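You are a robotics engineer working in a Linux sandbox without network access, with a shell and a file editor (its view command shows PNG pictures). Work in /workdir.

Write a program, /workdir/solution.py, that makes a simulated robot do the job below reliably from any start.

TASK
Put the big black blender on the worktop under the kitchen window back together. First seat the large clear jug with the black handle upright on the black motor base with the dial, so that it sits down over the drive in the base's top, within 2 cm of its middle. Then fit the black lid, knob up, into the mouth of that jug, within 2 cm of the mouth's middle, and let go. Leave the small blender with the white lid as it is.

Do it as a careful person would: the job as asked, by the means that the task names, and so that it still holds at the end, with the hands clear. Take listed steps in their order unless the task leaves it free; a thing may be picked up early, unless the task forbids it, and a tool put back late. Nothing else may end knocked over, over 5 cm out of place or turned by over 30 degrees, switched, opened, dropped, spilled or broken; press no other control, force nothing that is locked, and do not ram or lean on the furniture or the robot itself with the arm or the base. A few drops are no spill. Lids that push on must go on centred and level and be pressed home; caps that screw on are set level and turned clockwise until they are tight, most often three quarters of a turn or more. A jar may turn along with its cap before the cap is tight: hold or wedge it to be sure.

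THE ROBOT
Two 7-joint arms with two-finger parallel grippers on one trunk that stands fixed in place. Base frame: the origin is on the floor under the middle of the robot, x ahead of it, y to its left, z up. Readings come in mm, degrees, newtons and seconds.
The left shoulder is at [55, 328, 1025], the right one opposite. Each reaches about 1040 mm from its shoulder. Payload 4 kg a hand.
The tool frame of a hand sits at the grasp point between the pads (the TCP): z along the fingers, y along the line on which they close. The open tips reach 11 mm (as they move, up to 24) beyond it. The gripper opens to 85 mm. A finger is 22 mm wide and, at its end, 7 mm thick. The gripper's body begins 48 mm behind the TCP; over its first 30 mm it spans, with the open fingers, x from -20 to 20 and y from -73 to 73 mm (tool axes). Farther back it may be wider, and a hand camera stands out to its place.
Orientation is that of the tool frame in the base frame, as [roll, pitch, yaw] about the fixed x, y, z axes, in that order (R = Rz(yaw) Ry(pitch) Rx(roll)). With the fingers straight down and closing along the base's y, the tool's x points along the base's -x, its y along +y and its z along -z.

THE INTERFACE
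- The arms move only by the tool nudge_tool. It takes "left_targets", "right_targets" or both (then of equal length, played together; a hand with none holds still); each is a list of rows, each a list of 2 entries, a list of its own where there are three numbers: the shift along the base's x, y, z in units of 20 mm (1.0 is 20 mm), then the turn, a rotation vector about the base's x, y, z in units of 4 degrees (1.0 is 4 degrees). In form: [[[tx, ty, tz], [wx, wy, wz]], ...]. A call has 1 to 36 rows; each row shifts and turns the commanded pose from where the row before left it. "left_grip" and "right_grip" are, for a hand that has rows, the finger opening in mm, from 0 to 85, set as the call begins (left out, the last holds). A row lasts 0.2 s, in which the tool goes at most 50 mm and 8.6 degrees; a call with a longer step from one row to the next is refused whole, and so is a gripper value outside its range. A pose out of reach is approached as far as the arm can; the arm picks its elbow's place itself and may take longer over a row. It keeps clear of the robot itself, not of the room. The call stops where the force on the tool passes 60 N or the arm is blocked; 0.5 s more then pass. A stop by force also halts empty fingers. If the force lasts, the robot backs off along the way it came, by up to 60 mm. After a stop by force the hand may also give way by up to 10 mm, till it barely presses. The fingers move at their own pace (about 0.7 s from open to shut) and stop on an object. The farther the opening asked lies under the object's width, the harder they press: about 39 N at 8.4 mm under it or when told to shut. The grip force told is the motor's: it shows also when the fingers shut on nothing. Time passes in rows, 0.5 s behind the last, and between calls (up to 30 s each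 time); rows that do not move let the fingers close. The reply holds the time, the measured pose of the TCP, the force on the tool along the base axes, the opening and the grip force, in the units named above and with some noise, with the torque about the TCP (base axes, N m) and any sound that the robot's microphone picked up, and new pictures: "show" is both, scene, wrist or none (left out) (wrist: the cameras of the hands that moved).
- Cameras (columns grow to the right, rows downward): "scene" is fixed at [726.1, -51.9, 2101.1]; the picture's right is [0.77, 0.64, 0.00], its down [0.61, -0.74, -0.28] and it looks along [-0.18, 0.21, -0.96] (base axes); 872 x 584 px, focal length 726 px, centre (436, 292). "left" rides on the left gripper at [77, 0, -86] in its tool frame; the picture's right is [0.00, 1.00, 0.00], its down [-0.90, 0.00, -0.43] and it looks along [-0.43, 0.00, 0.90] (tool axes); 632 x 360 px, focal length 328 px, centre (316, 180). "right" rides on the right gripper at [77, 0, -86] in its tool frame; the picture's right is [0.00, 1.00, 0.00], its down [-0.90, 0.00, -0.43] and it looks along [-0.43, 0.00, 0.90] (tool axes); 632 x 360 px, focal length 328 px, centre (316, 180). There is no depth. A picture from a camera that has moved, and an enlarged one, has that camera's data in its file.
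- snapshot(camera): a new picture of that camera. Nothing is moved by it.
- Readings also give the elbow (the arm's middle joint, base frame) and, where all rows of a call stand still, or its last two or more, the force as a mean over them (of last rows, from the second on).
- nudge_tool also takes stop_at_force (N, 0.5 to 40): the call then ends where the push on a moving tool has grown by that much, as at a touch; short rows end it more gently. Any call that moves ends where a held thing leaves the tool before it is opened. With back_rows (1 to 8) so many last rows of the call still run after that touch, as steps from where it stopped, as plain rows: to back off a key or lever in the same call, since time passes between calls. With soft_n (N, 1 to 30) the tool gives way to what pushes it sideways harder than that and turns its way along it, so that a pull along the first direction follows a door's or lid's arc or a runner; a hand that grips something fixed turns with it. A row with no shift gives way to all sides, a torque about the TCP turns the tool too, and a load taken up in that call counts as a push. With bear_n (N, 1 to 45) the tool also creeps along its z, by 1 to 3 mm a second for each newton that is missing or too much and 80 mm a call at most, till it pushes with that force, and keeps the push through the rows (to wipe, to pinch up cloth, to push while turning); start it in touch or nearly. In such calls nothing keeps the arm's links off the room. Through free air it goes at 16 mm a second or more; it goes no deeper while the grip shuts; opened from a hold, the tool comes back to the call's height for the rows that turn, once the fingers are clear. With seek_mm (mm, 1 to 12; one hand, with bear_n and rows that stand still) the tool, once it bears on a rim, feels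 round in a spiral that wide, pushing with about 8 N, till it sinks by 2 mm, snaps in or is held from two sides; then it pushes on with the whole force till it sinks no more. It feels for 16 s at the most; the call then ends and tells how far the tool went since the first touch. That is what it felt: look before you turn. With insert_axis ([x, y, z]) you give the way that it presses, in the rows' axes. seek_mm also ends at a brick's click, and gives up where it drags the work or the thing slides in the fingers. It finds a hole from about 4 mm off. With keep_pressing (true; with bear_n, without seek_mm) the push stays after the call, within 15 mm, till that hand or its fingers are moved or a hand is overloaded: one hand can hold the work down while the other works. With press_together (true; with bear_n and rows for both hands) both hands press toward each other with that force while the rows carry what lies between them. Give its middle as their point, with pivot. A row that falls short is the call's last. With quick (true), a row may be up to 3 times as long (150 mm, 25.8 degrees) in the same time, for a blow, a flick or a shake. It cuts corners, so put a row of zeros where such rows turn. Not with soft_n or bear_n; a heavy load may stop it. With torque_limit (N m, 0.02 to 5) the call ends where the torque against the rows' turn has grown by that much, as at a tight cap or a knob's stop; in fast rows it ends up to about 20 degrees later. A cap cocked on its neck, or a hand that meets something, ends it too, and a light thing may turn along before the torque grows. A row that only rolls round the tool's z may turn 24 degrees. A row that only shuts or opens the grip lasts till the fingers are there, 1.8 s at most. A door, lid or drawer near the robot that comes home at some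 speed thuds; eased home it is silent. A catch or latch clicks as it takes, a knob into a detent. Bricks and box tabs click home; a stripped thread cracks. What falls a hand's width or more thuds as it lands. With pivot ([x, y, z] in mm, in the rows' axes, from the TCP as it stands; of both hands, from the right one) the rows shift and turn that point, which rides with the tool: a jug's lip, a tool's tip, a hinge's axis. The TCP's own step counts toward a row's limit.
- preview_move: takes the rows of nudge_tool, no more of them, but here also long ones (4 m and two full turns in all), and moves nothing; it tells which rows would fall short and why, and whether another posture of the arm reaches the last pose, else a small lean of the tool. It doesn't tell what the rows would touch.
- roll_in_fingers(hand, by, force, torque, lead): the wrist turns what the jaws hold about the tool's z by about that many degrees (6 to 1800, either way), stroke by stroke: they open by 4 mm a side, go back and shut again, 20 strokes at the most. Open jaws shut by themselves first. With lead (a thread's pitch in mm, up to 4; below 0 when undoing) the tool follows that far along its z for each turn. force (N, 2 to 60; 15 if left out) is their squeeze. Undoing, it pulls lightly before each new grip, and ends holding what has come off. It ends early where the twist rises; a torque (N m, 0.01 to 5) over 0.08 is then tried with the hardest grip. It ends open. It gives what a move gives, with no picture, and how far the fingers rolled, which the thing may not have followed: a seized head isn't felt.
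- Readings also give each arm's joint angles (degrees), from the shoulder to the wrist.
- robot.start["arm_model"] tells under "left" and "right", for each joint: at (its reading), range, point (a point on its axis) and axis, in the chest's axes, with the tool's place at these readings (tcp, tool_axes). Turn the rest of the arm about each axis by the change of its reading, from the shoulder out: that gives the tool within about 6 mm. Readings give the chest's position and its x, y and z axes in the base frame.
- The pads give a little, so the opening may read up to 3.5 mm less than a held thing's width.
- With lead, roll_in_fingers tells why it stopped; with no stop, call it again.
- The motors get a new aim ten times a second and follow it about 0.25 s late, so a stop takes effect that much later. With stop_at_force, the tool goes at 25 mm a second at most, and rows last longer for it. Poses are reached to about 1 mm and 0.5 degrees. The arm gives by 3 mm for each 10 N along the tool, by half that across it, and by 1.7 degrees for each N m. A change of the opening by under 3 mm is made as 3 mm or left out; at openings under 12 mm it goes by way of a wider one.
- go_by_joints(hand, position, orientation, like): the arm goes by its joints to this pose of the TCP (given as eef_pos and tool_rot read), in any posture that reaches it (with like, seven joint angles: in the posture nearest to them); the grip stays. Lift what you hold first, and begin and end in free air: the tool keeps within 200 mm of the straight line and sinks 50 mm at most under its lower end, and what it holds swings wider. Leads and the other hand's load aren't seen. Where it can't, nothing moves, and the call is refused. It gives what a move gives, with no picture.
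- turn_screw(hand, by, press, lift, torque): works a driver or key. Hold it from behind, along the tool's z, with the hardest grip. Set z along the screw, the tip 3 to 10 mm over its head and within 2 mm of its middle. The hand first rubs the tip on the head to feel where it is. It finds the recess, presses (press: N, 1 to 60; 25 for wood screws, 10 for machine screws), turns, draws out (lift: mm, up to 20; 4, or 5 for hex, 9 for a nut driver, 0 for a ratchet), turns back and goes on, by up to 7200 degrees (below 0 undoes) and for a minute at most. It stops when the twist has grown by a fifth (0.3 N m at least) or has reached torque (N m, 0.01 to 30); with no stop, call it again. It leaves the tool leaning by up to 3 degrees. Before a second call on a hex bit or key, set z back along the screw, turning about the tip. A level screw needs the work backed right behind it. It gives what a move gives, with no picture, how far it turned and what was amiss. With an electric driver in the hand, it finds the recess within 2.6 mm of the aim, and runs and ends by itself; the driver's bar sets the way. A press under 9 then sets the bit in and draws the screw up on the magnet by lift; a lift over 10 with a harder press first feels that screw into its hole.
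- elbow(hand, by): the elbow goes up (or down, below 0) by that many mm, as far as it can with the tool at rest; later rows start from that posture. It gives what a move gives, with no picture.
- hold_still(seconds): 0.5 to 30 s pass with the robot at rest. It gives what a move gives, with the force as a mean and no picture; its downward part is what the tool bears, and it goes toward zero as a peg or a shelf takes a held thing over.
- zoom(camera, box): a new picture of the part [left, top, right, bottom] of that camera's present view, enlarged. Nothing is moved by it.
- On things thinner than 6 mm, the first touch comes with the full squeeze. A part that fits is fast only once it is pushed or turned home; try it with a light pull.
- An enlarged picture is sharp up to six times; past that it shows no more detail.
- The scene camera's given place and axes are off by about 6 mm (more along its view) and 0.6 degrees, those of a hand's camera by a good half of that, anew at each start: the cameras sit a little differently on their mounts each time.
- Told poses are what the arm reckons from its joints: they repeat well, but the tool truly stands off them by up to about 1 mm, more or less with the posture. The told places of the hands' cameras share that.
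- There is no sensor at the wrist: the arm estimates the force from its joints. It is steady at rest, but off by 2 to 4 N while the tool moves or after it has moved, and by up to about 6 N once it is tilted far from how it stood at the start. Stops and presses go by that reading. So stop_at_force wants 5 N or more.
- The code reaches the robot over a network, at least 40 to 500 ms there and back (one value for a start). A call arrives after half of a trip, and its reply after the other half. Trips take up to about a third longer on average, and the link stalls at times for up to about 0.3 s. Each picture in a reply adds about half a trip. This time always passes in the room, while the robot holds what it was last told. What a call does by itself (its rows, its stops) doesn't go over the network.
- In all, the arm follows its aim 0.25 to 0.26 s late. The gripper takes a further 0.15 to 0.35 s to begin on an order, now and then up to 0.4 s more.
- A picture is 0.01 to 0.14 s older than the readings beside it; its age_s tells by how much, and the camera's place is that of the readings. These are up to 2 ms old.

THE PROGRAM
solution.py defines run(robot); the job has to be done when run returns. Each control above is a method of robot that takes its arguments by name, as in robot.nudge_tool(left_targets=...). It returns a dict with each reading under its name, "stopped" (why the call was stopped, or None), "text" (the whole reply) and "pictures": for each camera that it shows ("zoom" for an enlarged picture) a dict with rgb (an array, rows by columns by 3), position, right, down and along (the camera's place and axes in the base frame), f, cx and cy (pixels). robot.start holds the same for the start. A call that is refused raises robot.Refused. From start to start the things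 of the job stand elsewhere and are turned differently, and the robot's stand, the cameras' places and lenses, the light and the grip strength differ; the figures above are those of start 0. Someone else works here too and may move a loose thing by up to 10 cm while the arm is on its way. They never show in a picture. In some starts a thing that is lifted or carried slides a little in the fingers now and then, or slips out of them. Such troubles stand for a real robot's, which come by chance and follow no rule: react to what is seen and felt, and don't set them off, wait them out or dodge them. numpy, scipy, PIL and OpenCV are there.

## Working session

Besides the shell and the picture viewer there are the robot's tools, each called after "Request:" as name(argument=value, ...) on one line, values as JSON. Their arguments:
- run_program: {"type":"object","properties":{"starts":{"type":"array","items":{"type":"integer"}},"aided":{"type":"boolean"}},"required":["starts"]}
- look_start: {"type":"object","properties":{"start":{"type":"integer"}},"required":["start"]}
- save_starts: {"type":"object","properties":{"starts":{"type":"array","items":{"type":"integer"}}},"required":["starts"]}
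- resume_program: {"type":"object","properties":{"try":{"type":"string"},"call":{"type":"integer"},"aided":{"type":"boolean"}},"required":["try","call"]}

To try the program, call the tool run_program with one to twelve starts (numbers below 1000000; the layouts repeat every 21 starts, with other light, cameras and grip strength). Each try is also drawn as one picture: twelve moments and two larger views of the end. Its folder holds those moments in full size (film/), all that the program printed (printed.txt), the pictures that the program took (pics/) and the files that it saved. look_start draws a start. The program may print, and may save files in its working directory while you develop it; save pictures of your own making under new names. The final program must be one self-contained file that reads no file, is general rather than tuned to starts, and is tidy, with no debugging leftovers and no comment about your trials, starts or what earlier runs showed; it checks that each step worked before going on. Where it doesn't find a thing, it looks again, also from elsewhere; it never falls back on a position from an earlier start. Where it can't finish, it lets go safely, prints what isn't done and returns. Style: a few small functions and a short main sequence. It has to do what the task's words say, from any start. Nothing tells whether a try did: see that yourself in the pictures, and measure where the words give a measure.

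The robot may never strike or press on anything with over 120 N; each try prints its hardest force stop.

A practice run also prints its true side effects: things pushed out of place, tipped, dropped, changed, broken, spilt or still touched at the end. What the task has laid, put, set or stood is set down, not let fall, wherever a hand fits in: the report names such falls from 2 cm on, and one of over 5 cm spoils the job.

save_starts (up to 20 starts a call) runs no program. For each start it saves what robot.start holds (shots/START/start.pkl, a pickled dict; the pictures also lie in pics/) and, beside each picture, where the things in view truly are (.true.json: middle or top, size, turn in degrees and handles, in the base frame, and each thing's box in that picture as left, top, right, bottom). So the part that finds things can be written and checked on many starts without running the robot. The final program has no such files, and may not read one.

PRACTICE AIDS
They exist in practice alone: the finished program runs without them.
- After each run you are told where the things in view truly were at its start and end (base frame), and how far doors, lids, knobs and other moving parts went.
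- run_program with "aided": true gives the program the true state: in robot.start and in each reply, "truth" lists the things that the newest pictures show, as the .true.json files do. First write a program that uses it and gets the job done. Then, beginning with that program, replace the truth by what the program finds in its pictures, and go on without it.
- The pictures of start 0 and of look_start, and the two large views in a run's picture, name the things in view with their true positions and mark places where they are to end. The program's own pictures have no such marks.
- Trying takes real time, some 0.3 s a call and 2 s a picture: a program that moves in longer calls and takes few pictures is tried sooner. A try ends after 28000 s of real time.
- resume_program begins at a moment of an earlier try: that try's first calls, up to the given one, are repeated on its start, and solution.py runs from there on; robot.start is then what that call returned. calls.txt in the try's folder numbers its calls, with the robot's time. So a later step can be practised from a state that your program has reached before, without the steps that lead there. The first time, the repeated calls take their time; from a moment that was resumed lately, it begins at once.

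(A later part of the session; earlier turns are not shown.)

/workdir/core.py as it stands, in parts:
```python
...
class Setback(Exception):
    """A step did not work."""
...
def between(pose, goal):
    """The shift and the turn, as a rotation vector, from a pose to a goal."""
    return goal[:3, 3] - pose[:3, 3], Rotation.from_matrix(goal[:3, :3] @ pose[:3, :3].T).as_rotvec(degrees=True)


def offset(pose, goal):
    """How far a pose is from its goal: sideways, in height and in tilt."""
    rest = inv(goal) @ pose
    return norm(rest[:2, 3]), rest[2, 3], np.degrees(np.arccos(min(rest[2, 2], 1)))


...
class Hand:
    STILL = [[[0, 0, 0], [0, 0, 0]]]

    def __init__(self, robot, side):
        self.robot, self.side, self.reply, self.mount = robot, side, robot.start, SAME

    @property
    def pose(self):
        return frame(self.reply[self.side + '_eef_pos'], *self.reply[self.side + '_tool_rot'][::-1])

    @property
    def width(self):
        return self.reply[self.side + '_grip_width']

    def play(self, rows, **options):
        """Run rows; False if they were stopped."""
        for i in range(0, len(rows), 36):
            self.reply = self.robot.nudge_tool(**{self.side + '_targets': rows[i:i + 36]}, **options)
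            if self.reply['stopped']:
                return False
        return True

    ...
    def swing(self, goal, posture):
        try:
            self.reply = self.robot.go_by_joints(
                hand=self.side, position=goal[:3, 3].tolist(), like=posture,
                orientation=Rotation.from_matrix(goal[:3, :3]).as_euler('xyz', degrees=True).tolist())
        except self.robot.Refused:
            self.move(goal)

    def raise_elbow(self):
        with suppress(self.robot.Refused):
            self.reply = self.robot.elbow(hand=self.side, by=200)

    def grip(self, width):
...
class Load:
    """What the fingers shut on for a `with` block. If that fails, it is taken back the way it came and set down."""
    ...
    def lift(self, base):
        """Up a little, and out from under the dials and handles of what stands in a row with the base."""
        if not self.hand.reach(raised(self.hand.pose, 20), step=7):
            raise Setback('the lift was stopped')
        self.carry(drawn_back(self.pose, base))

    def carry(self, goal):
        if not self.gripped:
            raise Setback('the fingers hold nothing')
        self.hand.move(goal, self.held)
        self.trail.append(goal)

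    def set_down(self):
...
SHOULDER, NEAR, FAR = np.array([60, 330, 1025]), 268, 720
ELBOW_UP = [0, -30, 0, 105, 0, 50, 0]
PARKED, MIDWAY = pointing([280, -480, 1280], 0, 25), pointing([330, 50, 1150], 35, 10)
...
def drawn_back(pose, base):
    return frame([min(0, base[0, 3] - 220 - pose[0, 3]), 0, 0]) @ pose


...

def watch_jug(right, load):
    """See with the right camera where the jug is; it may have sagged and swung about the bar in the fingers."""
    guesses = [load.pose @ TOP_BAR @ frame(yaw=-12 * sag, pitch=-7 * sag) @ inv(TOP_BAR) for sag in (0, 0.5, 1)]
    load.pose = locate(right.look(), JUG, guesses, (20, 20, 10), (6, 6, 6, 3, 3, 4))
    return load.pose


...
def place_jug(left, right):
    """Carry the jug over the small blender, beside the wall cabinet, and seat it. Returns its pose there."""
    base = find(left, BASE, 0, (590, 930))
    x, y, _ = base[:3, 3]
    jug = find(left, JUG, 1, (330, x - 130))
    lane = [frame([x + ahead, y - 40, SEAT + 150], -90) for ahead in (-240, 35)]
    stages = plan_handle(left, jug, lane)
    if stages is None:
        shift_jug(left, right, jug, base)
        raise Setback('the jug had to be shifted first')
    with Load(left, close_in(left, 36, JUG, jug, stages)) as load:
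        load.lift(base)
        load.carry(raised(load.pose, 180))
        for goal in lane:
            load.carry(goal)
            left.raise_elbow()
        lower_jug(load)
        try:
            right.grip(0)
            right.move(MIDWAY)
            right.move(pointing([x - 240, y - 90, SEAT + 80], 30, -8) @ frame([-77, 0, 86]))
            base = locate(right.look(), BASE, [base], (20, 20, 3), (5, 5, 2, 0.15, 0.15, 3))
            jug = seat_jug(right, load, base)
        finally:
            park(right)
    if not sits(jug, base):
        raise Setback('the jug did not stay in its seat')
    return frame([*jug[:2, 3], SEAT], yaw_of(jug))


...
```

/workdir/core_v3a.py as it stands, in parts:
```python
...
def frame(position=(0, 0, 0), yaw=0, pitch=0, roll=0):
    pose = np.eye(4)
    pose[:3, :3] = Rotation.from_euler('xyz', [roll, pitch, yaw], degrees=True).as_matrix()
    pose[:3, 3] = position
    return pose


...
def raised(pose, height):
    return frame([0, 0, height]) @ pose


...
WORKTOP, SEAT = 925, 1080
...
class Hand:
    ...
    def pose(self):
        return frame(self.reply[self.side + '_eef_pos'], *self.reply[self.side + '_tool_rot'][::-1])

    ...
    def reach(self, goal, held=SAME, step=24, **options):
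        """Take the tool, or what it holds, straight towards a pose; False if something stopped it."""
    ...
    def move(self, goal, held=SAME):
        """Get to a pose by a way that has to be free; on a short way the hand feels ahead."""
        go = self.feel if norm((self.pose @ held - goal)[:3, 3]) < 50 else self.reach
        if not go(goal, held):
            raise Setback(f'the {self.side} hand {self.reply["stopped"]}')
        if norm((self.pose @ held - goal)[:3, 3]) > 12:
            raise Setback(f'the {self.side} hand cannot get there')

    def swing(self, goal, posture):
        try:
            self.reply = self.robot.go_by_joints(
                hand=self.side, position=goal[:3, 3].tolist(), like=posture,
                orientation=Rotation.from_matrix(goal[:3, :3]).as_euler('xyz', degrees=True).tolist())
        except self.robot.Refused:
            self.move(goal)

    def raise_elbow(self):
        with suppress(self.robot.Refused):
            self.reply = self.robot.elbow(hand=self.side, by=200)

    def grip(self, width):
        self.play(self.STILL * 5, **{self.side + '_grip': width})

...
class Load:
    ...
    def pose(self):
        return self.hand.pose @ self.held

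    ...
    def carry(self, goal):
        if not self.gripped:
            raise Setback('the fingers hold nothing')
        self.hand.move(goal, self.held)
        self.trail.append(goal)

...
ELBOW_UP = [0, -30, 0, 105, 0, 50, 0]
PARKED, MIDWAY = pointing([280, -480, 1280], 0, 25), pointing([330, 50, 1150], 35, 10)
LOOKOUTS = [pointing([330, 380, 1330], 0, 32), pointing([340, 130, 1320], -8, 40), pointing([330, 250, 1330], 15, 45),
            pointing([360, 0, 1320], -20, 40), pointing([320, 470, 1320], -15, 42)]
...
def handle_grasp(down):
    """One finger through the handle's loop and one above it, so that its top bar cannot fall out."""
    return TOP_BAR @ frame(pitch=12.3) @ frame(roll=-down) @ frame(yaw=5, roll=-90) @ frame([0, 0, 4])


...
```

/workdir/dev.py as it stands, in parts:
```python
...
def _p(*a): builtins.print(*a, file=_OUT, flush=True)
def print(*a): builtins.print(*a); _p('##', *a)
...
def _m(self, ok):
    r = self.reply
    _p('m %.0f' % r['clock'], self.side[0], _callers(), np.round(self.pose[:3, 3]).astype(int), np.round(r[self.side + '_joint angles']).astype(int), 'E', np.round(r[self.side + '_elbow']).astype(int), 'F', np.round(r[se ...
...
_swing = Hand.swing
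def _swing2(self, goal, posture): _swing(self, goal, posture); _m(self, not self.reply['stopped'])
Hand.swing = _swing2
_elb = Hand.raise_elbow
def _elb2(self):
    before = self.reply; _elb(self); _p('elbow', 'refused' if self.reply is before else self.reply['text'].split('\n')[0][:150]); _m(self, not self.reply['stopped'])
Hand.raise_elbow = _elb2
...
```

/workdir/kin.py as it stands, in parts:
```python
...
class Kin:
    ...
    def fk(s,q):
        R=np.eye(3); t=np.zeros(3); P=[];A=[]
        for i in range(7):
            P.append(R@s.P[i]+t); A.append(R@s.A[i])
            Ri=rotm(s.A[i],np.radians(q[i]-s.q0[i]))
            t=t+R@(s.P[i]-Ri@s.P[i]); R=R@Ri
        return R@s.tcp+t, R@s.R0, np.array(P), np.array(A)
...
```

Request:
run_program(starts=[9,19], aided=true)

```text
start 9: the program ran to its end; ended at 352 s after 141 calls; force stops 0; side effects: none; picture: runs/042_start9/film.png
truly, at the start (base frame, mm): blender jug middle [476.0, 42.0, 1043.0], turned -90.0 degrees; jug blender base top [730.0, 475.0, 1080.0], turned -90.0 degrees; blender lid middle [545.0, 466.0, 946.0], turned -96.0 degrees; jug blender jug mouth top [476.0, 69.0, 1152.0], turned -90.0 degrees; blender cup middle [660.0, 300.0, 1138.0], turned -90.0 degrees; personal blender paddle middle [660.0, 300.0, 1093.0], turned to 0.0 degrees (shut 0.0, open 360.0); cup lid middle [660.0, 300.0, 1213.0], turned -90.0 degrees; personal blender middle [660.0, 300.0, 1004.0], turned -90.0 degrees; jug blender speed dial middle [628.0, 475.0, 985.0], turned to 0.0 degrees (shut 0.0, open 120.0); jug blender paddle middle [476.0, 69.0, 943.0], turned to 0.0 degrees (shut 0.0, open 360.0); dishwasher tablet middle [301.0, 622.0, 937.0], turned 1.0 degrees; dishwasher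 tablet dish middle [318.0, 636.0, 935.0], turned 0.0 degrees; paper towel roll middle [670.0, -550.0, 1073.0], turned -90.0 degrees; jug blender middle [730.0, 475.0, 1006.0], turned -90.0 degrees; paper towel stand middle [670.0, -550.0, 1082.0], turned -90.0 degrees; air fryer heat dial middle [607.0, 5.0, 1189.0], turned to 0.0 degrees (shut 0.0, open 210.0)
truly, at the end (base frame, mm): blender jug middle [476.0, 42.0, 1043.0], turned -90.0 degrees; jug blender base top [730.0, 475.0, 1080.0], turned -90.0 degrees; blender lid middle [545.0, 466.0, 946.0], turned -96.0 degrees; jug blender jug mouth top [476.0, 69.0, 1152.0], turned -90.0 degrees; cup lid middle [660.0, 300.0, 1213.0], turned -90.0 degrees; blender cup middle [660.0, 300.0, 1138.0], turned -90.0 degrees; air fryer heat dial middle [607.0, 5.0, 1189.0], turned to 0.0 degrees (shut 0.0, open 210.0); personal blender paddle middle [660.0, 300.0, 1093.0], turned to 0.0 degrees (shut 0.0, open 360.0); paper towel roll middle [670.0, -550.0, 1073.0], turned -90.0 degrees
truly, parts that move: personal blender paddle turns from 0 (shut) to 360 (open) degrees: 0 at the start, 0 to 0 on the way, 0 at the end; jug blender speed dial turns from 0 (shut) to 120 (open) degrees: 0 at the start, 0 to 0 on the way, 0 at the end; jug blender paddle turns from 0 (shut) to 360 (open) degrees: 0 at the start, 0 to 0 on the way, 0 at the end; air fryer heat dial turns from 0 (shut) to 210 (open) degrees: 0 at the start, 0 to 0 on the way, 0 at the end; air fryer right basket slides from 0 (shut) to 200 (open) mm: 0 at the start, 0 to 0 on the way, 0 at the end; air fryer left basket slides from 0 (shut) to 200 (open) mm: 0 at the start, 0 to 0 on the way, 0 at the end; corner bowl cupboard door turns from 0 (shut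) to 105 (open) degrees: 0 at the start, 0 to 0 on the way, 0 at the end
0 28 -27 10 110 82 24 25 | 20 12 25 78 112 1 -15 | -27 14 -27 105 172 29 -64 
1 29 -27 10 110 82 25 26 | 18 11 22 79 115 1 -18 | -25 14 -25 104 170 29 -63 
2 -175 -14 -171 99 175 25 -75 the left hand cannot get there
3 -175 -13 -170 99 175 23 -76 the left hand cannot get there
4 -175 -14 -171 99 176 24 -76 the left hand cannot get there
5 21 -25 5 102 52 29 54 | 14 12 16 70 18 15 81 | 35 12 48 101 25 -15 70 
6 -175 -12 -170 98 176 17 -75 the left hand cannot get there
7 -176 -10 -169 96 175 10 -74 the left hand cannot get there
8 28 -27 10 110 83 24 25 | 21 11 26 78 109 0 -12 | -28 14 -29 105 169 30 -61 
9 39 -25 12 97 58 43 52 | 27 14 35 65 -2 23 97 | 22 10 30 97 6 -6 92

start 19: the program ran to its end; ended at 338 s after 143 calls; force stops 0; side effects: none; picture: runs/042_start19/film.png
truly, at the start (base frame, mm): blender jug middle [568.0, 297.0, 1043.0], turned -90.0 degrees; jug blender base top [780.0, 475.0, 1080.0], turned -90.0 degrees; blender lid middle [563.0, 526.0, 946.0], turned 99.0 degrees; jug blender jug mouth top [568.0, 324.0, 1152.0], turned -90.0 degrees; jug blender paddle middle [568.0, 324.0, 943.0], turned to 0.0 degrees (shut 0.0, open 360.0); blender cup middle [710.0, 300.0, 1138.0], turned -90.0 degrees; dishwasher tablet middle [351.0, 622.0, 937.0], turned 1.0 degrees; cup lid middle [710.0, 300.0, 1213.0], turned -90.0 degrees; dishwasher tablet dish middle [368.0, 636.0, 935.0], turned 0.0 degrees; air fryer left start button middle [664.0, 130.0, 1189.0], slid to -0.0 (shut 0.0, open 2.0); personal blender middle [710.0, 300.0, 1004.0], turned -90.0 degrees; jug blender speed dial middle [678.0, 475.0, 985.0], turned to 0.0 degrees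 (shut 0.0, open 120.0); paper towel roll middle [720.0, -550.0, 1073.0], turned -90.0 degrees; air fryer heat dial middle [657.0, 5.0, 1189.0], turned to 0.0 degrees (shut 0.0, open 210.0); paper towel stand middle [720.0, -550.0, 1082.0], turned -90.0 degrees; jug blender middle [780.0, 475.0, 1006.0], turned -90.0 degrees
truly, at the end (base frame, mm): blender jug middle [568.0, 297.0, 1043.0], turned -90.0 degrees; jug blender base top [780.0, 475.0, 1080.0], turned -90.0 degrees; blender lid middle [563.0, 526.0, 946.0], turned 99.0 degrees; jug blender jug mouth top [568.0, 324.0, 1152.0], turned -90.0 degrees; cup lid middle [710.0, 300.0, 1213.0], turned -90.0 degrees; air fryer left start button middle [664.0, 130.0, 1189.0], slid to -0.0 (shut 0.0, open 2.0); blender cup middle [710.0, 300.0, 1138.0], turned -90.0 degrees; air fryer heat dial middle [657.0, 5.0, 1189.0], turned to 0.0 degrees (shut 0.0, open 210.0)
truly, parts that move: jug blender paddle turns from 0 (shut) to 360 (open) degrees: 0 at the start, 0 to 0 on the way, 0 at the end; air fryer left start button slides from 0 (shut) to 2 (open) mm: -0 at the start, -0 to -0 on the way, -0 at the end; jug blender speed dial turns from 0 (shut) to 120 (open) degrees: 0 at the start, 0 to 0 on the way, 0 at the end; air fryer heat dial turns from 0 (shut) to 210 (open) degrees: 0 at the start, 0 to 0 on the way, 0 at the end; air fryer left basket slides from 0 (shut) to 200 (open) mm: 0 at the start, 0 to 0 on the way, 0 at the end; corner bowl cupboard door turns from 0 (shut) to 105 (open) degrees: 0 at the start, 0 to 0 on the way, 0 at the end
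0 38 -21 19 107 91 24 19 | 19 19 28 69 124 -3 -31 | -24 21 -27 96 167 28 -57 
1 12 -19 5 106 83 12 20 | 22 20 32 69 110 -4 -19 | -29 22 -35 96 163 28 -50 
2 -166 19 -169 106 84 8 21 | -172 -19 -165 68 142 -1 -44 | -138 -39 -98 95 37 -42 27 
3 -176 -19 -170 91 175 21 -76 the left hand cannot get there
4 -175 -20 -171 90 174 21 -76 the left hand cannot get there
5 23 -18 10 98 53 25 53 | 9 19 12 60 12 17 86 | 19 17 30 92 18 -12 76 
6 -174 -18 -169 89 174 15 -75 the left hand cannot get there
7 -38 -20 -24 97 148 -19 -54 | -162 -22 -148 58 157 -18 -66 | -175 -17 -168 89 175 9 -75 SHORT 8
8 -32 -20 -19 106 100 -9 -5 | -3 19 -7 68 80 8 23 | -33 23 -41 96 160 29 -44 
9 38 -19 17 94 56 37 54 | 18 22 29 54 -7 26 100 | 12 16 19 89 0 -4 98
```

```bash
cd /workdir && cat > ex17.py <<'EOF'
SCEN = [([478, 36], 0, -1, [-61, -12, -119, 103, 91, 61, -10]), ([522, 94], 0, 5, [-65, -11, -113, 105, 93, 57, -11]),
        ([557, 105], 0, -1, [-63, -8, -103, 108, 104, 45, -18]), ([527, 107], 8, -9, [-50, -32, -60, 108, -18, 6, 93]),
        ([564, 186], 4, 1, [-61, -31, -63, 111, 126, 3, -51]), ([455, 130], 8, -1, [-50, -50, -47, 110, 144, -22, -77]),
 ([566, 189], 0, 0, [-53, -21, -68, 115, 123, 21, -43])]
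class Fake(Load):
    gripped = True
def run(robot):
    left = Hand(robot, 'left'); right = Hand(robot, 'right')
    T = {t['name']: t for t in robot.start['truth']}
    x, y, _ = T['jug blender base']['top']
    for hand, station in ((left, LOOKOUTS[0]), (right, PARKED)):
        hand.move(frame([270 - hand.pose[0, 3], 0, 1260 - hand.pose[2, 3]]) @ hand.pose); hand.swing(station, ELBOW_UP)
    left.grip(20)
    def q(): return ' '.join('%d' % v for v in left.reply['left_joint angles'])
    for k, (p, down, yaw, like) in enumerate(SCEN):
        held = inv(handle_grasp(down))
        start = frame(yaw=yaw - 90) @ handle_grasp(down); start[:3, 3] = [min(p[0], x - 210), p[1], 1345]
        left.swing(start, like)
        load = Fake(left, left.pose @ held)
        a = b = ''
        try:
            for ahead in (-240, 35):
                left.move(frame([x + ahead, y - 40, SEAT + 150], -90), held); left.raise_elbow()
            a = q()
            if abs(left.reply['left_joint angles'][0]) > 100:
                try: left.reply = robot.elbow(hand='left', by=-50); _p(left.reply['text'][:300]); _m(left, True); b = q()
                except robot.Refused as r: b = str(r)[:80]
            load.carry(raised(load.pose, -112)); _m(left, True)
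            left.move(frame([x + 25, y - 35, SEAT + 18], -90), held)
            left.move(frame([x, y, SEAT + 16], -90), held)
            left.reach(frame([x, y, SEAT + 2], -90), held, 6)
            builtins.print(k, a, '|', b, '|', q(), '| E', *np.int32(left.reply['left_elbow']), 'SHORT %.0f' % (load.pose[2, 3] - SEAT - 2) if 'out of reach' in left.reply['text'] else '')
        except Setback as s: builtins.print(k, a, '|', b, '|', q(), s)
        left.reach(raised(left.pose, 100)); left.reach(frame([x - 240, y - 120, SEAT + 130], -90), held)
EOF
cat core_v3a.py dev.py ex17.py > solution.py; python3 -c "import ast;ast.parse(open('solution.py').read())"
```

```text
(no output)
```

Request:
run_program(starts=[9,19,2], aided=true)

```text
start 9: the program ran to its end; ended at 243 s after 85 calls; force stops 0; side effects: none; picture: runs/043_start9/film.png
truly, at the start (base frame, mm): blender jug middle [476.0, 42.0, 1043.0], turned -90.0 degrees; jug blender base top [730.0, 475.0, 1080.0], turned -90.0 degrees; blender lid middle [545.0, 466.0, 946.0], turned -96.0 degrees; jug blender jug mouth top [476.0, 69.0, 1152.0], turned -90.0 degrees; blender cup middle [660.0, 300.0, 1138.0], turned -90.0 degrees; personal blender paddle middle [660.0, 300.0, 1093.0], turned to 0.0 degrees (shut 0.0, open 360.0); cup lid middle [660.0, 300.0, 1213.0], turned -90.0 degrees; personal blender middle [660.0, 300.0, 1004.0], turned -90.0 degrees; jug blender speed dial middle [628.0, 475.0, 985.0], turned to 0.0 degrees (shut 0.0, open 120.0); jug blender paddle middle [476.0, 69.0, 943.0], turned to 0.0 degrees (shut 0.0, open 360.0); dishwasher tablet middle [301.0, 622.0, 937.0], turned 1.0 degrees; dishwasher tablet dish middle [318.0, 636.0, 935.0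], turned 0.0 degrees; paper towel roll middle [670.0, -550.0, 1073.0], turned -90.0 degrees; jug blender middle [730.0, 475.0, 1006.0], turned -90.0 degrees; paper towel stand middle [670.0, -550.0, 1082.0], turned -90.0 degrees; air fryer heat dial middle [607.0, 5.0, 1189.0], turned to 0.0 degrees (shut 0.0, open 210.0)
truly, at the end (base frame, mm): blender jug middle [476.0, 42.0, 1043.0], turned -90.0 degrees; jug blender base top [730.0, 475.0, 1080.0], turned -90.0 degrees; blender lid middle [545.0, 466.0, 946.0], turned -96.0 degrees; jug blender jug mouth top [476.0, 69.0, 1152.0], turned -90.0 degrees; cup lid middle [660.0, 300.0, 1213.0], turned -90.0 degrees; blender cup middle [660.0, 300.0, 1138.0], turned -90.0 degrees; air fryer heat dial middle [607.0, 5.0, 1189.0], turned to 0.0 degrees (shut 0.0, open 210.0); personal blender paddle middle [660.0, 300.0, 1093.0], turned to 0.0 degrees (shut 0.0, open 360.0); paper towel roll middle [670.0, -550.0, 1073.0], turned -90.0 degrees
truly, parts that move: personal blender paddle turns from 0 (shut) to 360 (open) degrees: 0 at the start, 0 to 0 on the way, 0 at the end; jug blender speed dial turns from 0 (shut) to 120 (open) degrees: 0 at the start, 0 to 0 on the way, 0 at the end; jug blender paddle turns from 0 (shut) to 360 (open) degrees: 0 at the start, 0 to 0 on the way, 0 at the end; air fryer heat dial turns from 0 (shut) to 210 (open) degrees: 0 at the start, 0 to 0 on the way, 0 at the end; air fryer right basket slides from 0 (shut) to 200 (open) mm: 0 at the start, 0 to 0 on the way, 0 at the end; air fryer left basket slides from 0 (shut) to 200 (open) mm: 0 at the start, 0 to 0 on the way, 0 at the end; corner bowl cupboard door turns from 0 (shut) to 105 (open) degrees: 0 at the start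, 0 to 0 on the way, 0 at the end
0 -173 -12 -168 77 164 0 -64 | -173 -12 -168 77 164 0 -64 | -174 -14 -170 99 174 24 -75 the left hand cannot get there
1 -174 -12 -169 78 152 1 -52 | -174 -12 -169 78 152 1 -52 | -175 -14 -171 99 176 25 -76 the left hand cannot get there
2 -173 -12 -169 78 150 1 -50 | -173 -12 -169 78 150 1 -50 | -175 -13 -170 100 175 25 -75 the left hand cannot get there
3 -27 17 -44 68 65 25 50 |  | -41 15 -48 99 139 20 -27 | E 135 407 1430 
4 -162 -13 -154 73 161 -7 -64 | -132 -30 -92 72 90 -30 -21 | -130 -36 -88 101 48 -43 22 | E 217 128 1359 
5 -149 -16 -134 68 151 -17 -60 | -133 -31 -89 67 100 -36 -33 | -129 -33 -89 98 57 -37 16 | E 200 137 1371 
6 -8 12 -12 77 102 8 2 |  | -43 19 -50 104 162 32 -47 | E 151 429 1423

start 19: the program ran to its end; ended at 258 s after 88 calls; force stops 0; side effects: none; picture: runs/043_start19/film.png
truly, at the start (base frame, mm): blender jug middle [568.0, 297.0, 1043.0], turned -90.0 degrees; jug blender base top [780.0, 475.0, 1080.0], turned -90.0 degrees; blender lid middle [563.0, 526.0, 946.0], turned 99.0 degrees; jug blender jug mouth top [568.0, 324.0, 1152.0], turned -90.0 degrees; jug blender paddle middle [568.0, 324.0, 943.0], turned to 0.0 degrees (shut 0.0, open 360.0); blender cup middle [710.0, 300.0, 1138.0], turned -90.0 degrees; dishwasher tablet middle [351.0, 622.0, 937.0], turned 1.0 degrees; cup lid middle [710.0, 300.0, 1213.0], turned -90.0 degrees; dishwasher tablet dish middle [368.0, 636.0, 935.0], turned 0.0 degrees; air fryer left start button middle [664.0, 130.0, 1189.0], slid to -0.0 (shut 0.0, open 2.0); personal blender middle [710.0, 300.0, 1004.0], turned -90.0 degrees; jug blender speed dial middle [678.0, 475.0, 985.0], turned to 0.0 degrees (shut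 0.0, open 120.0); paper towel roll middle [720.0, -550.0, 1073.0], turned -90.0 degrees; air fryer heat dial middle [657.0, 5.0, 1189.0], turned to 0.0 degrees (shut 0.0, open 210.0); paper towel stand middle [720.0, -550.0, 1082.0], turned -90.0 degrees; jug blender middle [780.0, 475.0, 1006.0], turned -90.0 degrees
truly, at the end (base frame, mm): blender jug middle [568.0, 297.0, 1043.0], turned -90.0 degrees; jug blender base top [780.0, 475.0, 1080.0], turned -90.0 degrees; blender lid middle [563.0, 526.0, 946.0], turned 99.0 degrees; jug blender jug mouth top [568.0, 324.0, 1152.0], turned -90.0 degrees; cup lid middle [710.0, 300.0, 1213.0], turned -90.0 degrees; air fryer left start button middle [664.0, 130.0, 1189.0], slid to -0.0 (shut 0.0, open 2.0); blender cup middle [710.0, 300.0, 1138.0], turned -90.0 degrees; air fryer heat dial middle [657.0, 5.0, 1189.0], turned to 0.0 degrees (shut 0.0, open 210.0)
truly, parts that move: jug blender paddle turns from 0 (shut) to 360 (open) degrees: 0 at the start, 0 to 0 on the way, 0 at the end; air fryer left start button slides from 0 (shut) to 2 (open) mm: -0 at the start, -0 to -0 on the way, -0 at the end; jug blender speed dial turns from 0 (shut) to 120 (open) degrees: 0 at the start, 0 to 0 on the way, 0 at the end; air fryer heat dial turns from 0 (shut) to 210 (open) degrees: 0 at the start, 0 to 0 on the way, 0 at the end; air fryer left basket slides from 0 (shut) to 200 (open) mm: 0 at the start, 0 to 0 on the way, 0 at the end; corner bowl cupboard door turns from 0 (shut) to 105 (open) degrees: 0 at the start, 0 to 0 on the way, 0 at the end
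0 -175 -19 -169 69 165 0 -66 | -142 -32 -104 67 79 -25 -12 | -138 -42 -94 95 38 -44 23 | E 267 129 1331 
1 -173 -19 -167 68 153 -1 -54 | -142 -32 -104 67 80 -25 -12 | -138 -42 -94 95 38 -44 23 | E 267 130 1331 
2 -173 -19 -166 68 141 -1 -43 | -143 -32 -105 67 80 -25 -12 | -138 -41 -94 95 38 -44 23 | E 265 130 1333 
3 -14 22 -28 57 53 25 61 |  | 41 25 65 93 50 -21 32 | E 205 214 1402 
4 -159 -22 -144 63 138 -12 -49 | -143 -34 -100 62 93 -30 -29 | -137 -39 -95 93 47 -39 18 | E 252 139 1346 
5 -162 -22 -148 58 159 -18 -67 | -144 -35 -98 58 102 -34 -40 | -138 -34 -101 90 57 -32 15 | E 234 158 1367 
6 -13 20 -22 68 91 12 19 |  | -39 26 -51 96 156 31 -35 | E 198 454 1403

start 2: the program ran to its end; ended at 238 s after 86 calls; force stops 0; side effects: none; picture: runs/043_start2/film.png
truly, at the start (base frame, mm): blender jug middle [436.0, 271.0, 1043.0], turned -90.0 degrees; jug blender base top [680.0, 425.0, 1080.0], turned -90.0 degrees; blender lid middle [450.0, 488.0, 946.0], turned 89.0 degrees; jug blender jug mouth top [436.0, 298.0, 1152.0], turned -90.0 degrees; jug blender paddle middle [436.0, 298.0, 943.0], turned to 0.0 degrees (shut 0.0, open 360.0); dishwasher tablet middle [251.0, 572.0, 937.0], turned 1.0 degrees; dishwasher tablet dish middle [268.0, 586.0, 935.0], turned 0.0 degrees; jug blender speed dial middle [578.0, 425.0, 985.0], turned to 0.0 degrees (shut 0.0, open 120.0); strawberry middle [476.0, 644.0, 944.0], turned -88.0 degrees; strawberry middle [517.0, 643.0, 944.0], turned -93.0 degrees; blender cup middle [610.0, 250.0, 1138.0], turned -90.0 degrees; strawberry dish middle [500.0, 660.0, 936.0], turned -90.0 degrees; cup lid middle [610.0, 250.0, 1213.0], turned -90.0 degrees; strawberry middle [476.0, 695.0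, 944.0], turned -89.0 degrees; personal blender middle [610.0, 250.0, 1004.0], turned -90.0 degrees; air fryer heat dial middle [557.0, -45.0, 1189.0], turned to 0.0 degrees (shut 0.0, open 210.0)
truly, at the end (base frame, mm): blender jug middle [436.0, 271.0, 1043.0], turned -90.0 degrees; jug blender base top [680.0, 425.0, 1080.0], turned -90.0 degrees; blender lid middle [450.0, 488.0, 946.0], turned 89.0 degrees; jug blender jug mouth top [436.0, 298.0, 1152.0], turned -90.0 degrees; cup lid middle [610.0, 250.0, 1213.0], turned -90.0 degrees; blender cup middle [610.0, 250.0, 1138.0], turned -90.0 degrees; air fryer heat dial middle [557.0, -45.0, 1189.0], turned to 0.0 degrees (shut 0.0, open 210.0); paper towel roll middle [620.0, -600.0, 1073.0], turned -90.0 degrees; air fryer right start button middle [564.0, -170.0, 1189.0], slid to -0.0 (shut 0.0, open 2.0)
truly, parts that move: jug blender paddle turns from 0 (shut) to 360 (open) degrees: 0 at the start, 0 to 0 on the way, 0 at the end; jug blender speed dial turns from 0 (shut) to 120 (open) degrees: 0 at the start, 0 to 0 on the way, 0 at the end; air fryer heat dial turns from 0 (shut) to 210 (open) degrees: 0 at the start, 0 to 0 on the way, 0 at the end; air fryer right basket slides from 0 (shut) to 200 (open) mm: 0 at the start, 0 to 0 on the way, 0 at the end; corner bowl cupboard door turns from 0 (shut) to 105 (open) degrees: 0 at the start, 0 to 0 on the way, 0 at the end; air fryer left basket slides from 0 (shut) to 200 (open) mm: 0 at the start, 0 to 0 on the way, 0 at the end; air fryer right start button slides from 0 (shut) to 2 (open) mm: -0 at the start, -0 to -0 on the way, -0 at the end
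0 -135 -8 -134 85 113 4 -17 | -135 -8 -134 85 113 4 -17 | -162 -6 -159 113 176 31 -77 | E 103 297 1442 
1 -134 -8 -133 84 110 4 -14 | -134 -8 -133 84 110 4 -14 | -158 -6 -154 113 176 30 -77 | E 103 293 1442 
2 -133 -8 -132 84 108 3 -12 | -133 -8 -132 84 108 3 -12 | -161 -6 -158 113 175 30 -76 | E 103 297 1442 
3 -5 7 -20 76 61 24 44 |  | -9 4 -15 107 137 19 -36 | E 89 341 1444 
4 1 6 -9 81 73 18 30 |  | -8 5 -13 110 154 25 -53 | E 93 339 1444 
5 13 6 2 77 52 21 50 |  | 10 3 5 107 139 17 -39 | E 87 330 1445 
6 -6 6 -17 85 99 16 4 |  | -24 7 -30 112 159 33 -56 | E 106 357 1441
```

```bash
cd /workdir && cp core_v3a.py solution.py; grep -n -i 'elbow' runs/043_start9/calls.txt | sed -n 1,6p | cut -c1-400; python3 - <<'EOF'
import pickle
st=pickle.load(open('/workdir/shots/0/start.pkl','rb'))
m=st['arm_model']['left']
for k,v in m.items(): print(k,v)
EOF
grep -n -A12 '^clock' runs/043_start9/out.txt | head -30 | cut -c1-200
```

```text
8:8 38.9 s elbow
10:10 44.1 s elbow
11:11 45.1 s elbow
19:19 66.9 s elbow
21:21 72.0 s elbow
22:22 73.0 s elbow
at [-108.09, -18.67, -79.4, 89.76, -18.43, 93.57, -151.94]
range [[-175.0, 175.0], [-126.0, 126.0], [-175.0, 175.0], [2.0, 145.0], [-175.0, 175.0], [-117.0, 117.0], [-175.0, 175.0]]
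point [[60.0, 330.0, -128.4], [54.9, 328.3, 0.0], [69.7, 262.3, 199.3], [93.6, 193.0, 396.6], [280.1, 285.6, 407.7], [373.5, 335.2, 414.3], [373.7, 334.9, 246.9]]
axis [[0.0, 0.0, -1.0], [-0.9506, -0.3104, 0.0], [0.0994, -0.3044, 0.9474], [-0.464, 0.8281, 0.3147], [0.8807, 0.4696, 0.0628], [-0.4704, 0.8824, -0.0009], [0.0009, -0.0005, -1.0]]
slides [False, False, False, False, False, False, False]
tcp [373.9, 334.9, 104.8]
tool_axes [[-1.0, 0.0, -0.0009], [0.0, 1.0, -0.0005], [0.0009, -0.0005, -1.0]]
12:clock: 45.1
13-left_eef_pos: [769.5, 346.6, 1441.8]
14-left_tool_rot: [-89.0, 12.3, -85.0]
15-left_force: [0.8, -4.1, 1.7]
16-left_wrist_torque: [0.08, 0.11, 0.33]
17-left_grip_width: 19.6
18-left_gripper_force: 0.0
19-left_joint angles: [-173.5, -12.2, -168.6, 77.9, 164.0, 0.8, -64.0]
20-left_elbow: [146.8, 302.0, 1436.1]
21-m 45 l run [ 770  347 1442] [-174  -12 -169   78  164    1  -64] E [ 147  302 1436] F [ 1 -4  2] w20 
22-m 47 l run [ 769  347 1330] [-175  -15 -172   95  175   21  -75] E [ 166  303 1431] F [ 2 -1  2] w20 
23-m 47 l run [ 769  347 1330] [-175  -15 -172   95  175   21  -75] E [ 166  303 1431] F [ 2 -1  2] w20 
24-m 49 l run [ 759  350 1310] [-175  -14 -171  100  175   25  -75] E [ 164  303 1432] F [ 0 -3  1] w20 
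--
36:clock: 73.0
37-left_eef_pos: [768.5, 348.1, 1442.0]
38-left_tool_rot: [-88.8, 12.4, -84.8]
39-left_force: [1.2, -0.9, 1.1]
40-left_wrist_torque: [0.05, 0.03, -0.14]
41-left_grip_width: 19.6
42-left_gripper_force: 0.0
43-left_joint angles: [-174.0, -12.0, -169.3, 78.2, 152.3, 1.2, -52.2]
44-left_elbow: [146.1, 302.9, 1436.0
45-m 73 l run [ 768  348 1442] [-174  -12 -169   78  152    1  -52] E [ 146  303 1436] F [ 1 -1  1] w20 
46-m 76 l run [ 768  348 1330] [-176  -14 -173   96  176   21  -76] E [ 165  305 1432] F [ 0 -2  2] w20 
47-m 76 l run [ 768  348 1330] [-176  -14 -173   96  176   21  -76] E [ 165  305 1432] F [ 0 -2  2] w20 
48-m 78 l run [ 759  352 1311] [-176  -14 -172  100  176   25  -76] E [ 164  304 1432] F [ 2 -1  1] w20 
--
60:clock: 103.8
61-left_eef_pos: [768.3, 347.2, 1441.7]
```

```bash
cd /workdir && grep -v '^elbow\|^!!' runs/042_start9/out.txt | tr -s ' ' | cut -c1-90 | sed 's/ F .*//; s/m [0-9]* l run//' | awk '/478 36|47[0-9] 3[0-9] 134|5[0-9][0-9] 18[0-9] 134/{c=8} c>0{print; c--}' | head -40
```

```text
 [ 477 36 1345] [ -56 -12 -113 103 90 59 -9] E [ -5 258 1435]
 [ 478 36 1345] [ -68 -9 -129 103 93 65 -9] E [ 20 272 1440]
 [ 487 192 1394] [ -65 21 -138 112 106 81 6] E [ 108 472 1418]
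 [ 487 191 1394] [ -78 18 -144 112 104 74 4] E [ 71 459 1426]
 [ 494 348 1442] [ -84 41 -150 109 105 72 29] E [ 71 602 1346]
 [ 494 347 1441] [-132 29 -158 110 90 32 25] E [ -89 467 1394]
 [ 770 348 1442] [-173 -12 -168 78 164 1 -64] E [ 147 302 1436]
 [ 769 348 1442] [-173 -12 -168 78 164 1 -64] E [ 147 302 1436]
 [ 768 347 1330] [-176 -15 -173 96 176 21 -76] E [ 166 305 1432]
 [ 520 186 1345] [-58 -42 -52 113 117 -8 -46] E [ -96 94 1337]
 [ 520 186 1345] [-55 -38 -54 113 150 -5 -77] E [-100 118 1352]
 [ 506 268 1394] [-38 -30 -33 111 153 -8 -67] E [-113 203 1387]
 [ 506 267 1394] [-38 -30 -34 111 153 -8 -67] E [-113 201 1386]
 [ 495 348 1441] [-22 -27 -11 106 153 -15 -56] E [-118 264 1401]
 [ 495 348 1441] [-22 -27 -12 106 153 -14 -56] E [-118 263 1400]
 [ 770 348 1441] [-151 -16 -137 73 135 -10 -43] E [ 154 259 1429]
 [ 769 347 1442] [-164 -13 -157 74 170 -7 -72] E [ 149 287 1434]
 [ 768 348 1330] [-173 -14 -170 93 171 14 -71] E [ 159 300 1433]
 [ 520 189 1345] [-43 -29 -55 117 113 13 -35] E [ -97 192 1390]
 [ 520 189 1345] [ 0 -12 -37 117 104 43 -15] E [ -32 337 1435]
 [ 507 268 1393] [ -1 -22 -19 116 99 21 -4] E [-101 333 1414]
 [ 507 268 1392] [ 26 -21 -3 116 100 35 0] E [ -71 401 1419]
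 [ 494 347 1442] [ 29 -28 11 110 83 24 26] E [-108 429 1398]
 [ 494 348 1442] [ 29 -28 10 111 83 24 26] E [-108 428 1398]
 [ 768 348 1443] [ 21 12 26 79 110 1 -13] E [ 146 303 1436]
 [ 767 348 1443] [ 22 12 27 79 110 1 -13] E [ 145 303 1436]
 [ 768 348 1331] [-16 16 -22 95 153 24 -46] E [ 166 367 1430]
```

```bash
cd /workdir && cat > t31.py <<'EOF'
import numpy as np, pickle
from kin import Kin
import core
from core import frame, handle_grasp, inv, SEAT, offset
from scipy.optimize import minimize
np.set_printoptions(precision=0, suppress=True, linewidth=200)
K=Kin(pickle.load(open('shots/0/start.pkl','rb')),'left')
def FK(q):
    p,R,_,_=K.fk(q); T=np.eye(4); T[:3,:3]=R; T[:3,3]=p; return T
def near(T,like):
    from scipy.optimize import least_squares
    def res(q):
        s,t=core.between(FK(q),T); return np.r_[s*3,t*15,(q-like)*0.05]
    return least_squares(res,np.array(like,float)).x
SCEN = [([564, -97], 0, -1, [67, 26, 1, 78, 96, 71, -2]), ([473, -71], 0, -1, [89, 19, 18, 90, 91, 75, -7]),
        ([478, 36], 0, -1, [-61, -12, -119, 103, 91, 61, -10]), ([522, 94], 0, 5, [-65, -11, -113, 105, 93, 57, -11]),
        ([557, 105], 0, -1, [-63, -8, -103, 108, 104, 45, -18]), ([527, 107], 8, -9, [-50, -32, -60, 108, -18, 6, 93]),
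        ([564, 186], 4, 1, [-61, -31, -63, 111, 126, 3, -51]), ([455, 130], 8, -1, [-50, -50, -47, 110, 144, -22, -77]),
 ([566, 189], 0, 0, [-53, -21, -68, 115, 123, 21, -43]), ([439, 211], 12, 3, [-22, -35, -38, 113, 31, 26, 51])]
if __name__=='__main__':
  for x,y in ((730,475),(780,425),(830,425)):
    for p,down,yaw,like in SCEN:
        held=inv(handle_grasp(down))
        start=frame(yaw=yaw-90)@handle_grasp(down); start[:3,3]=[min(p[0],x-210),p[1],1345]
        q0=near(start,like); goal=frame([x-240,y-40,SEAT+150],-90)
        q1=near(goal@inv(held),[15,-25,0,105,70,25,35])
        P=np.array([FK(q0+(q1-q0)*k)@held for k in np.linspace(0,1,21)])
        line=np.linspace(P[0,:3,3],P[-1,:3,3],21)
        d=P[:,:3,3]-line
        print(x,y,q0,q1,'dx %.0f..%.0f dz %.0f..%.0f tilt %.0f'%(d[:,0].min(),d[:,0].max(),d[:,2].min(),d[:,2].max(),max(offset(T,np.eye(4))[2] for T in P)))
EOF
python3 t31.py
```

```text
730 475 [71. 23. -0. 80. 95. 76. -2.] [ 14. -27.   4. 110.  73.  16.  32.] dx 0..58 dz -3..2 tilt 8
730 475 [89. 18. 18. 88. 90. 75. -4.] [ 14. -27.   4. 110.  73.  16.  32.] dx 0..58 dz -30..0 tilt 11
730 475 [ -60.  -11. -119.  103.   92.   62.   -9.] [ 14. -27.   4. 110.  73.  16.  32.] dx -3..5 dz -5..19 tilt 9
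730 475 [ -65.  -11. -113.  104.   92.   58.  -10.] [ 14. -27.   4. 110.  73.  16.  32.] dx -10..0 dz -3..19 tilt 9
730 475 [ -55.   -1. -109.  109.  102.   60.  -11.] [ 14. -27.   4. 110.  73.  16.  32.] dx -6..1 dz -25..2 tilt 13
730 475 [-51. -34. -58. 107. -18.  10.  92.] [ 28. -26.   8. 102.  57.  33.  51.] dx -39..0 dz 0..37 tilt 2
730 475 [-57. -40. -53. 113. 126.  -7. -54.] [ 23. -26.   7. 106.  64.  25.  44.] dx -0..6 dz 0..125 tilt 17
730 475 [-52. -51. -46. 108. 145. -25. -78.] [ 28. -26.   8. 102.  57.  33.  51.] dx 0..27 dz 0..216 tilt 30
730 475 [-46. -31. -55. 117. 119.  10. -42.] [ 14. -27.   4. 110.  73.  16.  32.] dx -10..0 dz 0..49 tilt 6
730 475 [-26. -35. -41. 110.  31.  29.  50.] [ 31. -24.   9.  98.  52.  39.  57.] dx -13..0 dz 0..28 tilt 3
780 425 [67. 25.  1. 76. 95. 71. -1.] [ 13. -18.  -3. 106.  87.  21.  15.] dx 0..56 dz 0..7 tilt 4
780 425 [89. 18. 18. 88. 90. 75. -4.] [ 13. -18.  -3. 106.  87.  21.  15.] dx 0..59 dz -23..0 tilt 8
780 425 [ -60.  -11. -119.  103.   92.   62.   -9.] [ 13. -18.  -3. 106.  87.  21.  15.] dx 0..7 dz 0..19 tilt 5
780 425 [ -65.  -11. -113.  104.   92.   57.  -10.] [ 13. -18.  -3. 106.  87.  21.  15.] dx -3..0 dz 0..20 tilt 4
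780 425 [ -63.   -9. -103.  106.  102.   45.  -15.] [ 13. -18.  -3. 106.  87.  21.  15.] dx -6..0 dz -0..14 tilt 4
780 425 [-52. -34. -60. 106. -18.   9.  92.] [ 21. -17.   0.  97.  61.  31.  43.] dx -39..0 dz 0..27 tilt 2
780 425 [-64. -35. -62. 109. 125.  -3. -53.] [ 16. -17.  -2. 102.  70.  25.  32.] dx -1..4 dz 0..107 tilt 14
780 425 [-52. -51. -46. 108. 145. -25. -78.] [ 21. -17.   0.  97.  61.  31.  43.] dx 0..34 dz 0..198 tilt 27
780 425 [-54. -23. -66. 113. 121.  17. -41.] [ 13. -18.  -3. 106.  87.  21.  15.] dx -9..0 dz 0..41 tilt 5
780 425 [-26. -35. -41. 110.  31.  29.  50.] [ 24. -15.   2.  93.  54.  38.  50.] dx -12..0 dz 0..22 tilt 3
830 425 [67. 25.  1. 76. 95. 71. -1.] [ 15. -11.   1. 101.  94.  20.   9.] dx 0..59 dz 0..8 tilt 2
830 425 [89. 18. 18. 88. 90. 75. -4.] [ 15. -11.   1. 101.  94.  20.   9.] dx 0..62 dz -18..0 tilt 5
830 425 [ -60.  -11. -119.  103.   92.   62.   -9.] [ 15. -11.   1. 101.  94.  20.   9.] dx 0..9 dz 0..25 tilt 2
830 425 [ -65.  -11. -113.  104.   92.   57.  -10.] [ 15. -11.   1. 101.  94.  20.   9.] dx -0..1 dz 0..26 tilt 2
830 425 [ -63.   -9. -103.  106.  102.   45.  -15.] [ 15. -11.   1. 101.  94.  20.   9.] dx -4..0 dz 0..18 tilt 2
830 425 [-52. -34. -60. 106. -18.   9.  92.] [ 19. -10.   2.  93.  61.  27.  43.] dx -37..0 dz 0..38 tilt 4
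830 425 [-64. -35. -62. 109. 125.  -3. -53.] [ 14. -11.  -1.  97.  73.  22.  29.] dx -5..1 dz 0..106 tilt 14
830 425 [-52. -51. -46. 108. 145. -25. -78.] [ 19. -10.   2.  93.  61.  27.  43.] dx 0..31 dz 0..196 tilt 26
830 425 [-54. -23. -66. 113. 121.  17. -41.] [ 15. -11.   1. 101.  94.  20.   9.] dx -11..0 dz 0..44 tilt 5
830 425 [-26. -35. -41. 110.  31.  29.  50.] [22. -9.  4. 89. 52. 33. 52.] dx -11..0 dz 0..26 tilt 5
```

```bash
cd /workdir && cp core_v3a.py core.py && python3 - <<'EOF'
s=open('core.py').read()
def rep(a,b):
    global s
    assert s.count(a)==1,a
    s=s.replace(a,b)
rep('''        self.hand.reach(raised(self.hand.pose, 20), step=7)
        self.carry(drawn_back(self.pose, base))
''','''        if not self.hand.reach(raised(self.hand.pose, 20), step=7):
            raise Setback('the lift was stopped')
        self.carry(drawn_back(self.pose, base))
''')
rep('''    def play(self, rows, **options):''','''    @property
    def joints(self):
        return self.reply[self.side + '_joint angles']

    def play(self, rows, **options):''')
rep('''    def raise_elbow(self):
        with suppress(self.robot.Refused):
            self.reply = self.robot.elbow(hand=self.side, by=200)
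''','''    def raise_elbow(self, by):
        with suppress(self.robot.Refused):
            self.reply = self.robot.elbow(hand=self.side, by=by)
''')
rep('''    def carry(self, goal):
        if not self.gripped:
            raise Setback('the fingers hold nothing')
        self.hand.move(goal, self.held)
        self.trail.append(goal)
''','''    def carry(self, goal, posture=None):
        """Straight to a pose, or by the joints where the arm has to arrive in a certain posture."""
        if not self.gripped:
            raise Setback('the fingers hold nothing')
        if posture is None:
            self.hand.move(goal, self.held)
        elif not self.hand.swing(goal @ inv(self.held), posture):
            raise Setback('the arm was stopped')
        self.trail.append(goal)
''')
rep('''        except self.robot.Refused:
            self.move(goal)
''','''        except self.robot.Refused:
            self.move(goal)
        return not self.reply['stopped']
''')
rep('''ELBOW_UP = [0, -30, 0, 105, 0, 50, 0]''','''ELBOW_UP, CARRYING = [0, -30, 0, 105, 0, 50, 0], [15, -25, 0, 105, 70, 25, 35]''')
rep('''def watch_jug(right, load):''','''def carry_jug(load, lane):
    """Along the lane and down to just above the base, keeping the shoulder and the forearm off their stops."""
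    left = load.hand
    load.carry(raised(load.pose, 180))
    winds_shoulder = left.joints[0] < 0 < left.joints[5]
    load.carry(lane[0], CARRYING if winds_shoulder else None)
    left.raise_elbow(200)
    load.carry(lane[1])
    winds_forearm = left.joints[5] < -5
    left.raise_elbow(-50 if winds_forearm else 200)
    load.carry(raised(load.pose, -112))


def watch_jug(right, load):''')
rep('''        load.carry(raised(load.pose, 180))
        for goal in lane:
            load.carry(goal)
            left.raise_elbow()
        load.carry(raised(load.pose, -112))
''','''        carry_jug(load, lane)
''')
open('core.py','w').write(s)
d=open('dev.py').read()
d=d.replace("def _swing2(self, goal, posture): _swing(self, goal, posture); _m(self, not self.reply['stopped'])","def _swing2(self, goal, posture): r = _swing(self, goal, posture); _m(self, not self.reply['stopped']); return r")
d=d.replace("def _elb2(self):\n    before = self.reply; _elb(self); _p('elbow',","def _elb2(self, *a):\n    before = self.reply; _elb(self, *a); _p('elbow', *a,")
open('dev.py','w').write(d)
EOF
cat > ex18.py <<'EOF'
SCEN = [([564, -97], 0, -1, [67, 26, 1, 78, 96, 71, -2]), 
        ([478, 36], 0, -1, [-61, -12, -119, 103, 91, 61, -10]),
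        ([557, 105], 0, -1, [-63, -8, -103, 108, 104, 45, -18]), ([527, 107], 8, -9, [-50, -32, -60, 108, -18, 6, 93]),
        ([564, 186], 4, 1, [-61, -31, -63, 111, 126, 3, -51]), ([455, 130], 8, -1, [-50, -50, -47, 110, 144, -22, -77]),
 ([566, 189], 0, 0, [-53, -21, -68, 115, 123, 21, -43]), ([439, 211], 12, 3, [-22, -35, -38, 113, 31, 26, 51])]
class Fake(Load):
    gripped = True
    def carry(self, goal, posture=None):
        if goal[2, 3] > 1290: return
        self.q.append(' '.join('%d' % v for v in self.hand.joints)); Load.carry(self, goal, posture)
def run(robot):
    left = Hand(robot, 'left'); right = Hand(robot, 'right')
    T = {t['name']: t for t in robot.start['truth']}
    x, y, _ = T['jug blender base']['top']
    for hand, station in ((left, LOOKOUTS[0]), (right, PARKED)):
        hand.move(frame([270 - hand.pose[0, 3], 0, 1260 - hand.pose[2, 3]]) @ hand.pose); hand.swing(station, ELBOW_UP)
    left.grip(20)
    def q(): return ' '.join('%d' % v for v in left.reply['left_joint angles'])
    for k, (p, down, yaw, like) in enumerate(SCEN):
        held = inv(handle_grasp(down))
        start = frame(yaw=yaw - 90) @ handle_grasp(down); start[:3, 3] = [min(p[0], x - 210), p[1], 1345]
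        left.swing(start, like)
        load = Fake(left, left.pose @ held); load.q = []
        try:
            carry_jug(load, [frame([x + ahead, y - 40, SEAT + 150], -90) for ahead in (-240, 35)]); _m(left, True)
            left.move(frame([x + 25, y - 35, SEAT + 18], -90), held)
            left.move(frame([x, y, SEAT + 16], -90), held)
            left.reach(frame([x, y, SEAT + 2], -90), held, 6)
            builtins.print(k, load.q[-1], '|', q(), '| E', *np.int32(left.reply['left_elbow']), 'SHORT %.0f' % (load.pose[2, 3] - SEAT - 2) if 'out of reach' in left.reply['text'] else '')
        except Setback as s: builtins.print(k, load.q, q(), s)
        left.reach(raised(left.pose, 100)); left.reach(frame([x - 240, y - 120, SEAT + 130], -90), held)
EOF
cat core.py dev.py ex18.py > solution.py; python3 -c "import ast;ast.parse(open('solution.py').read())"
```

```text
(no output)
```

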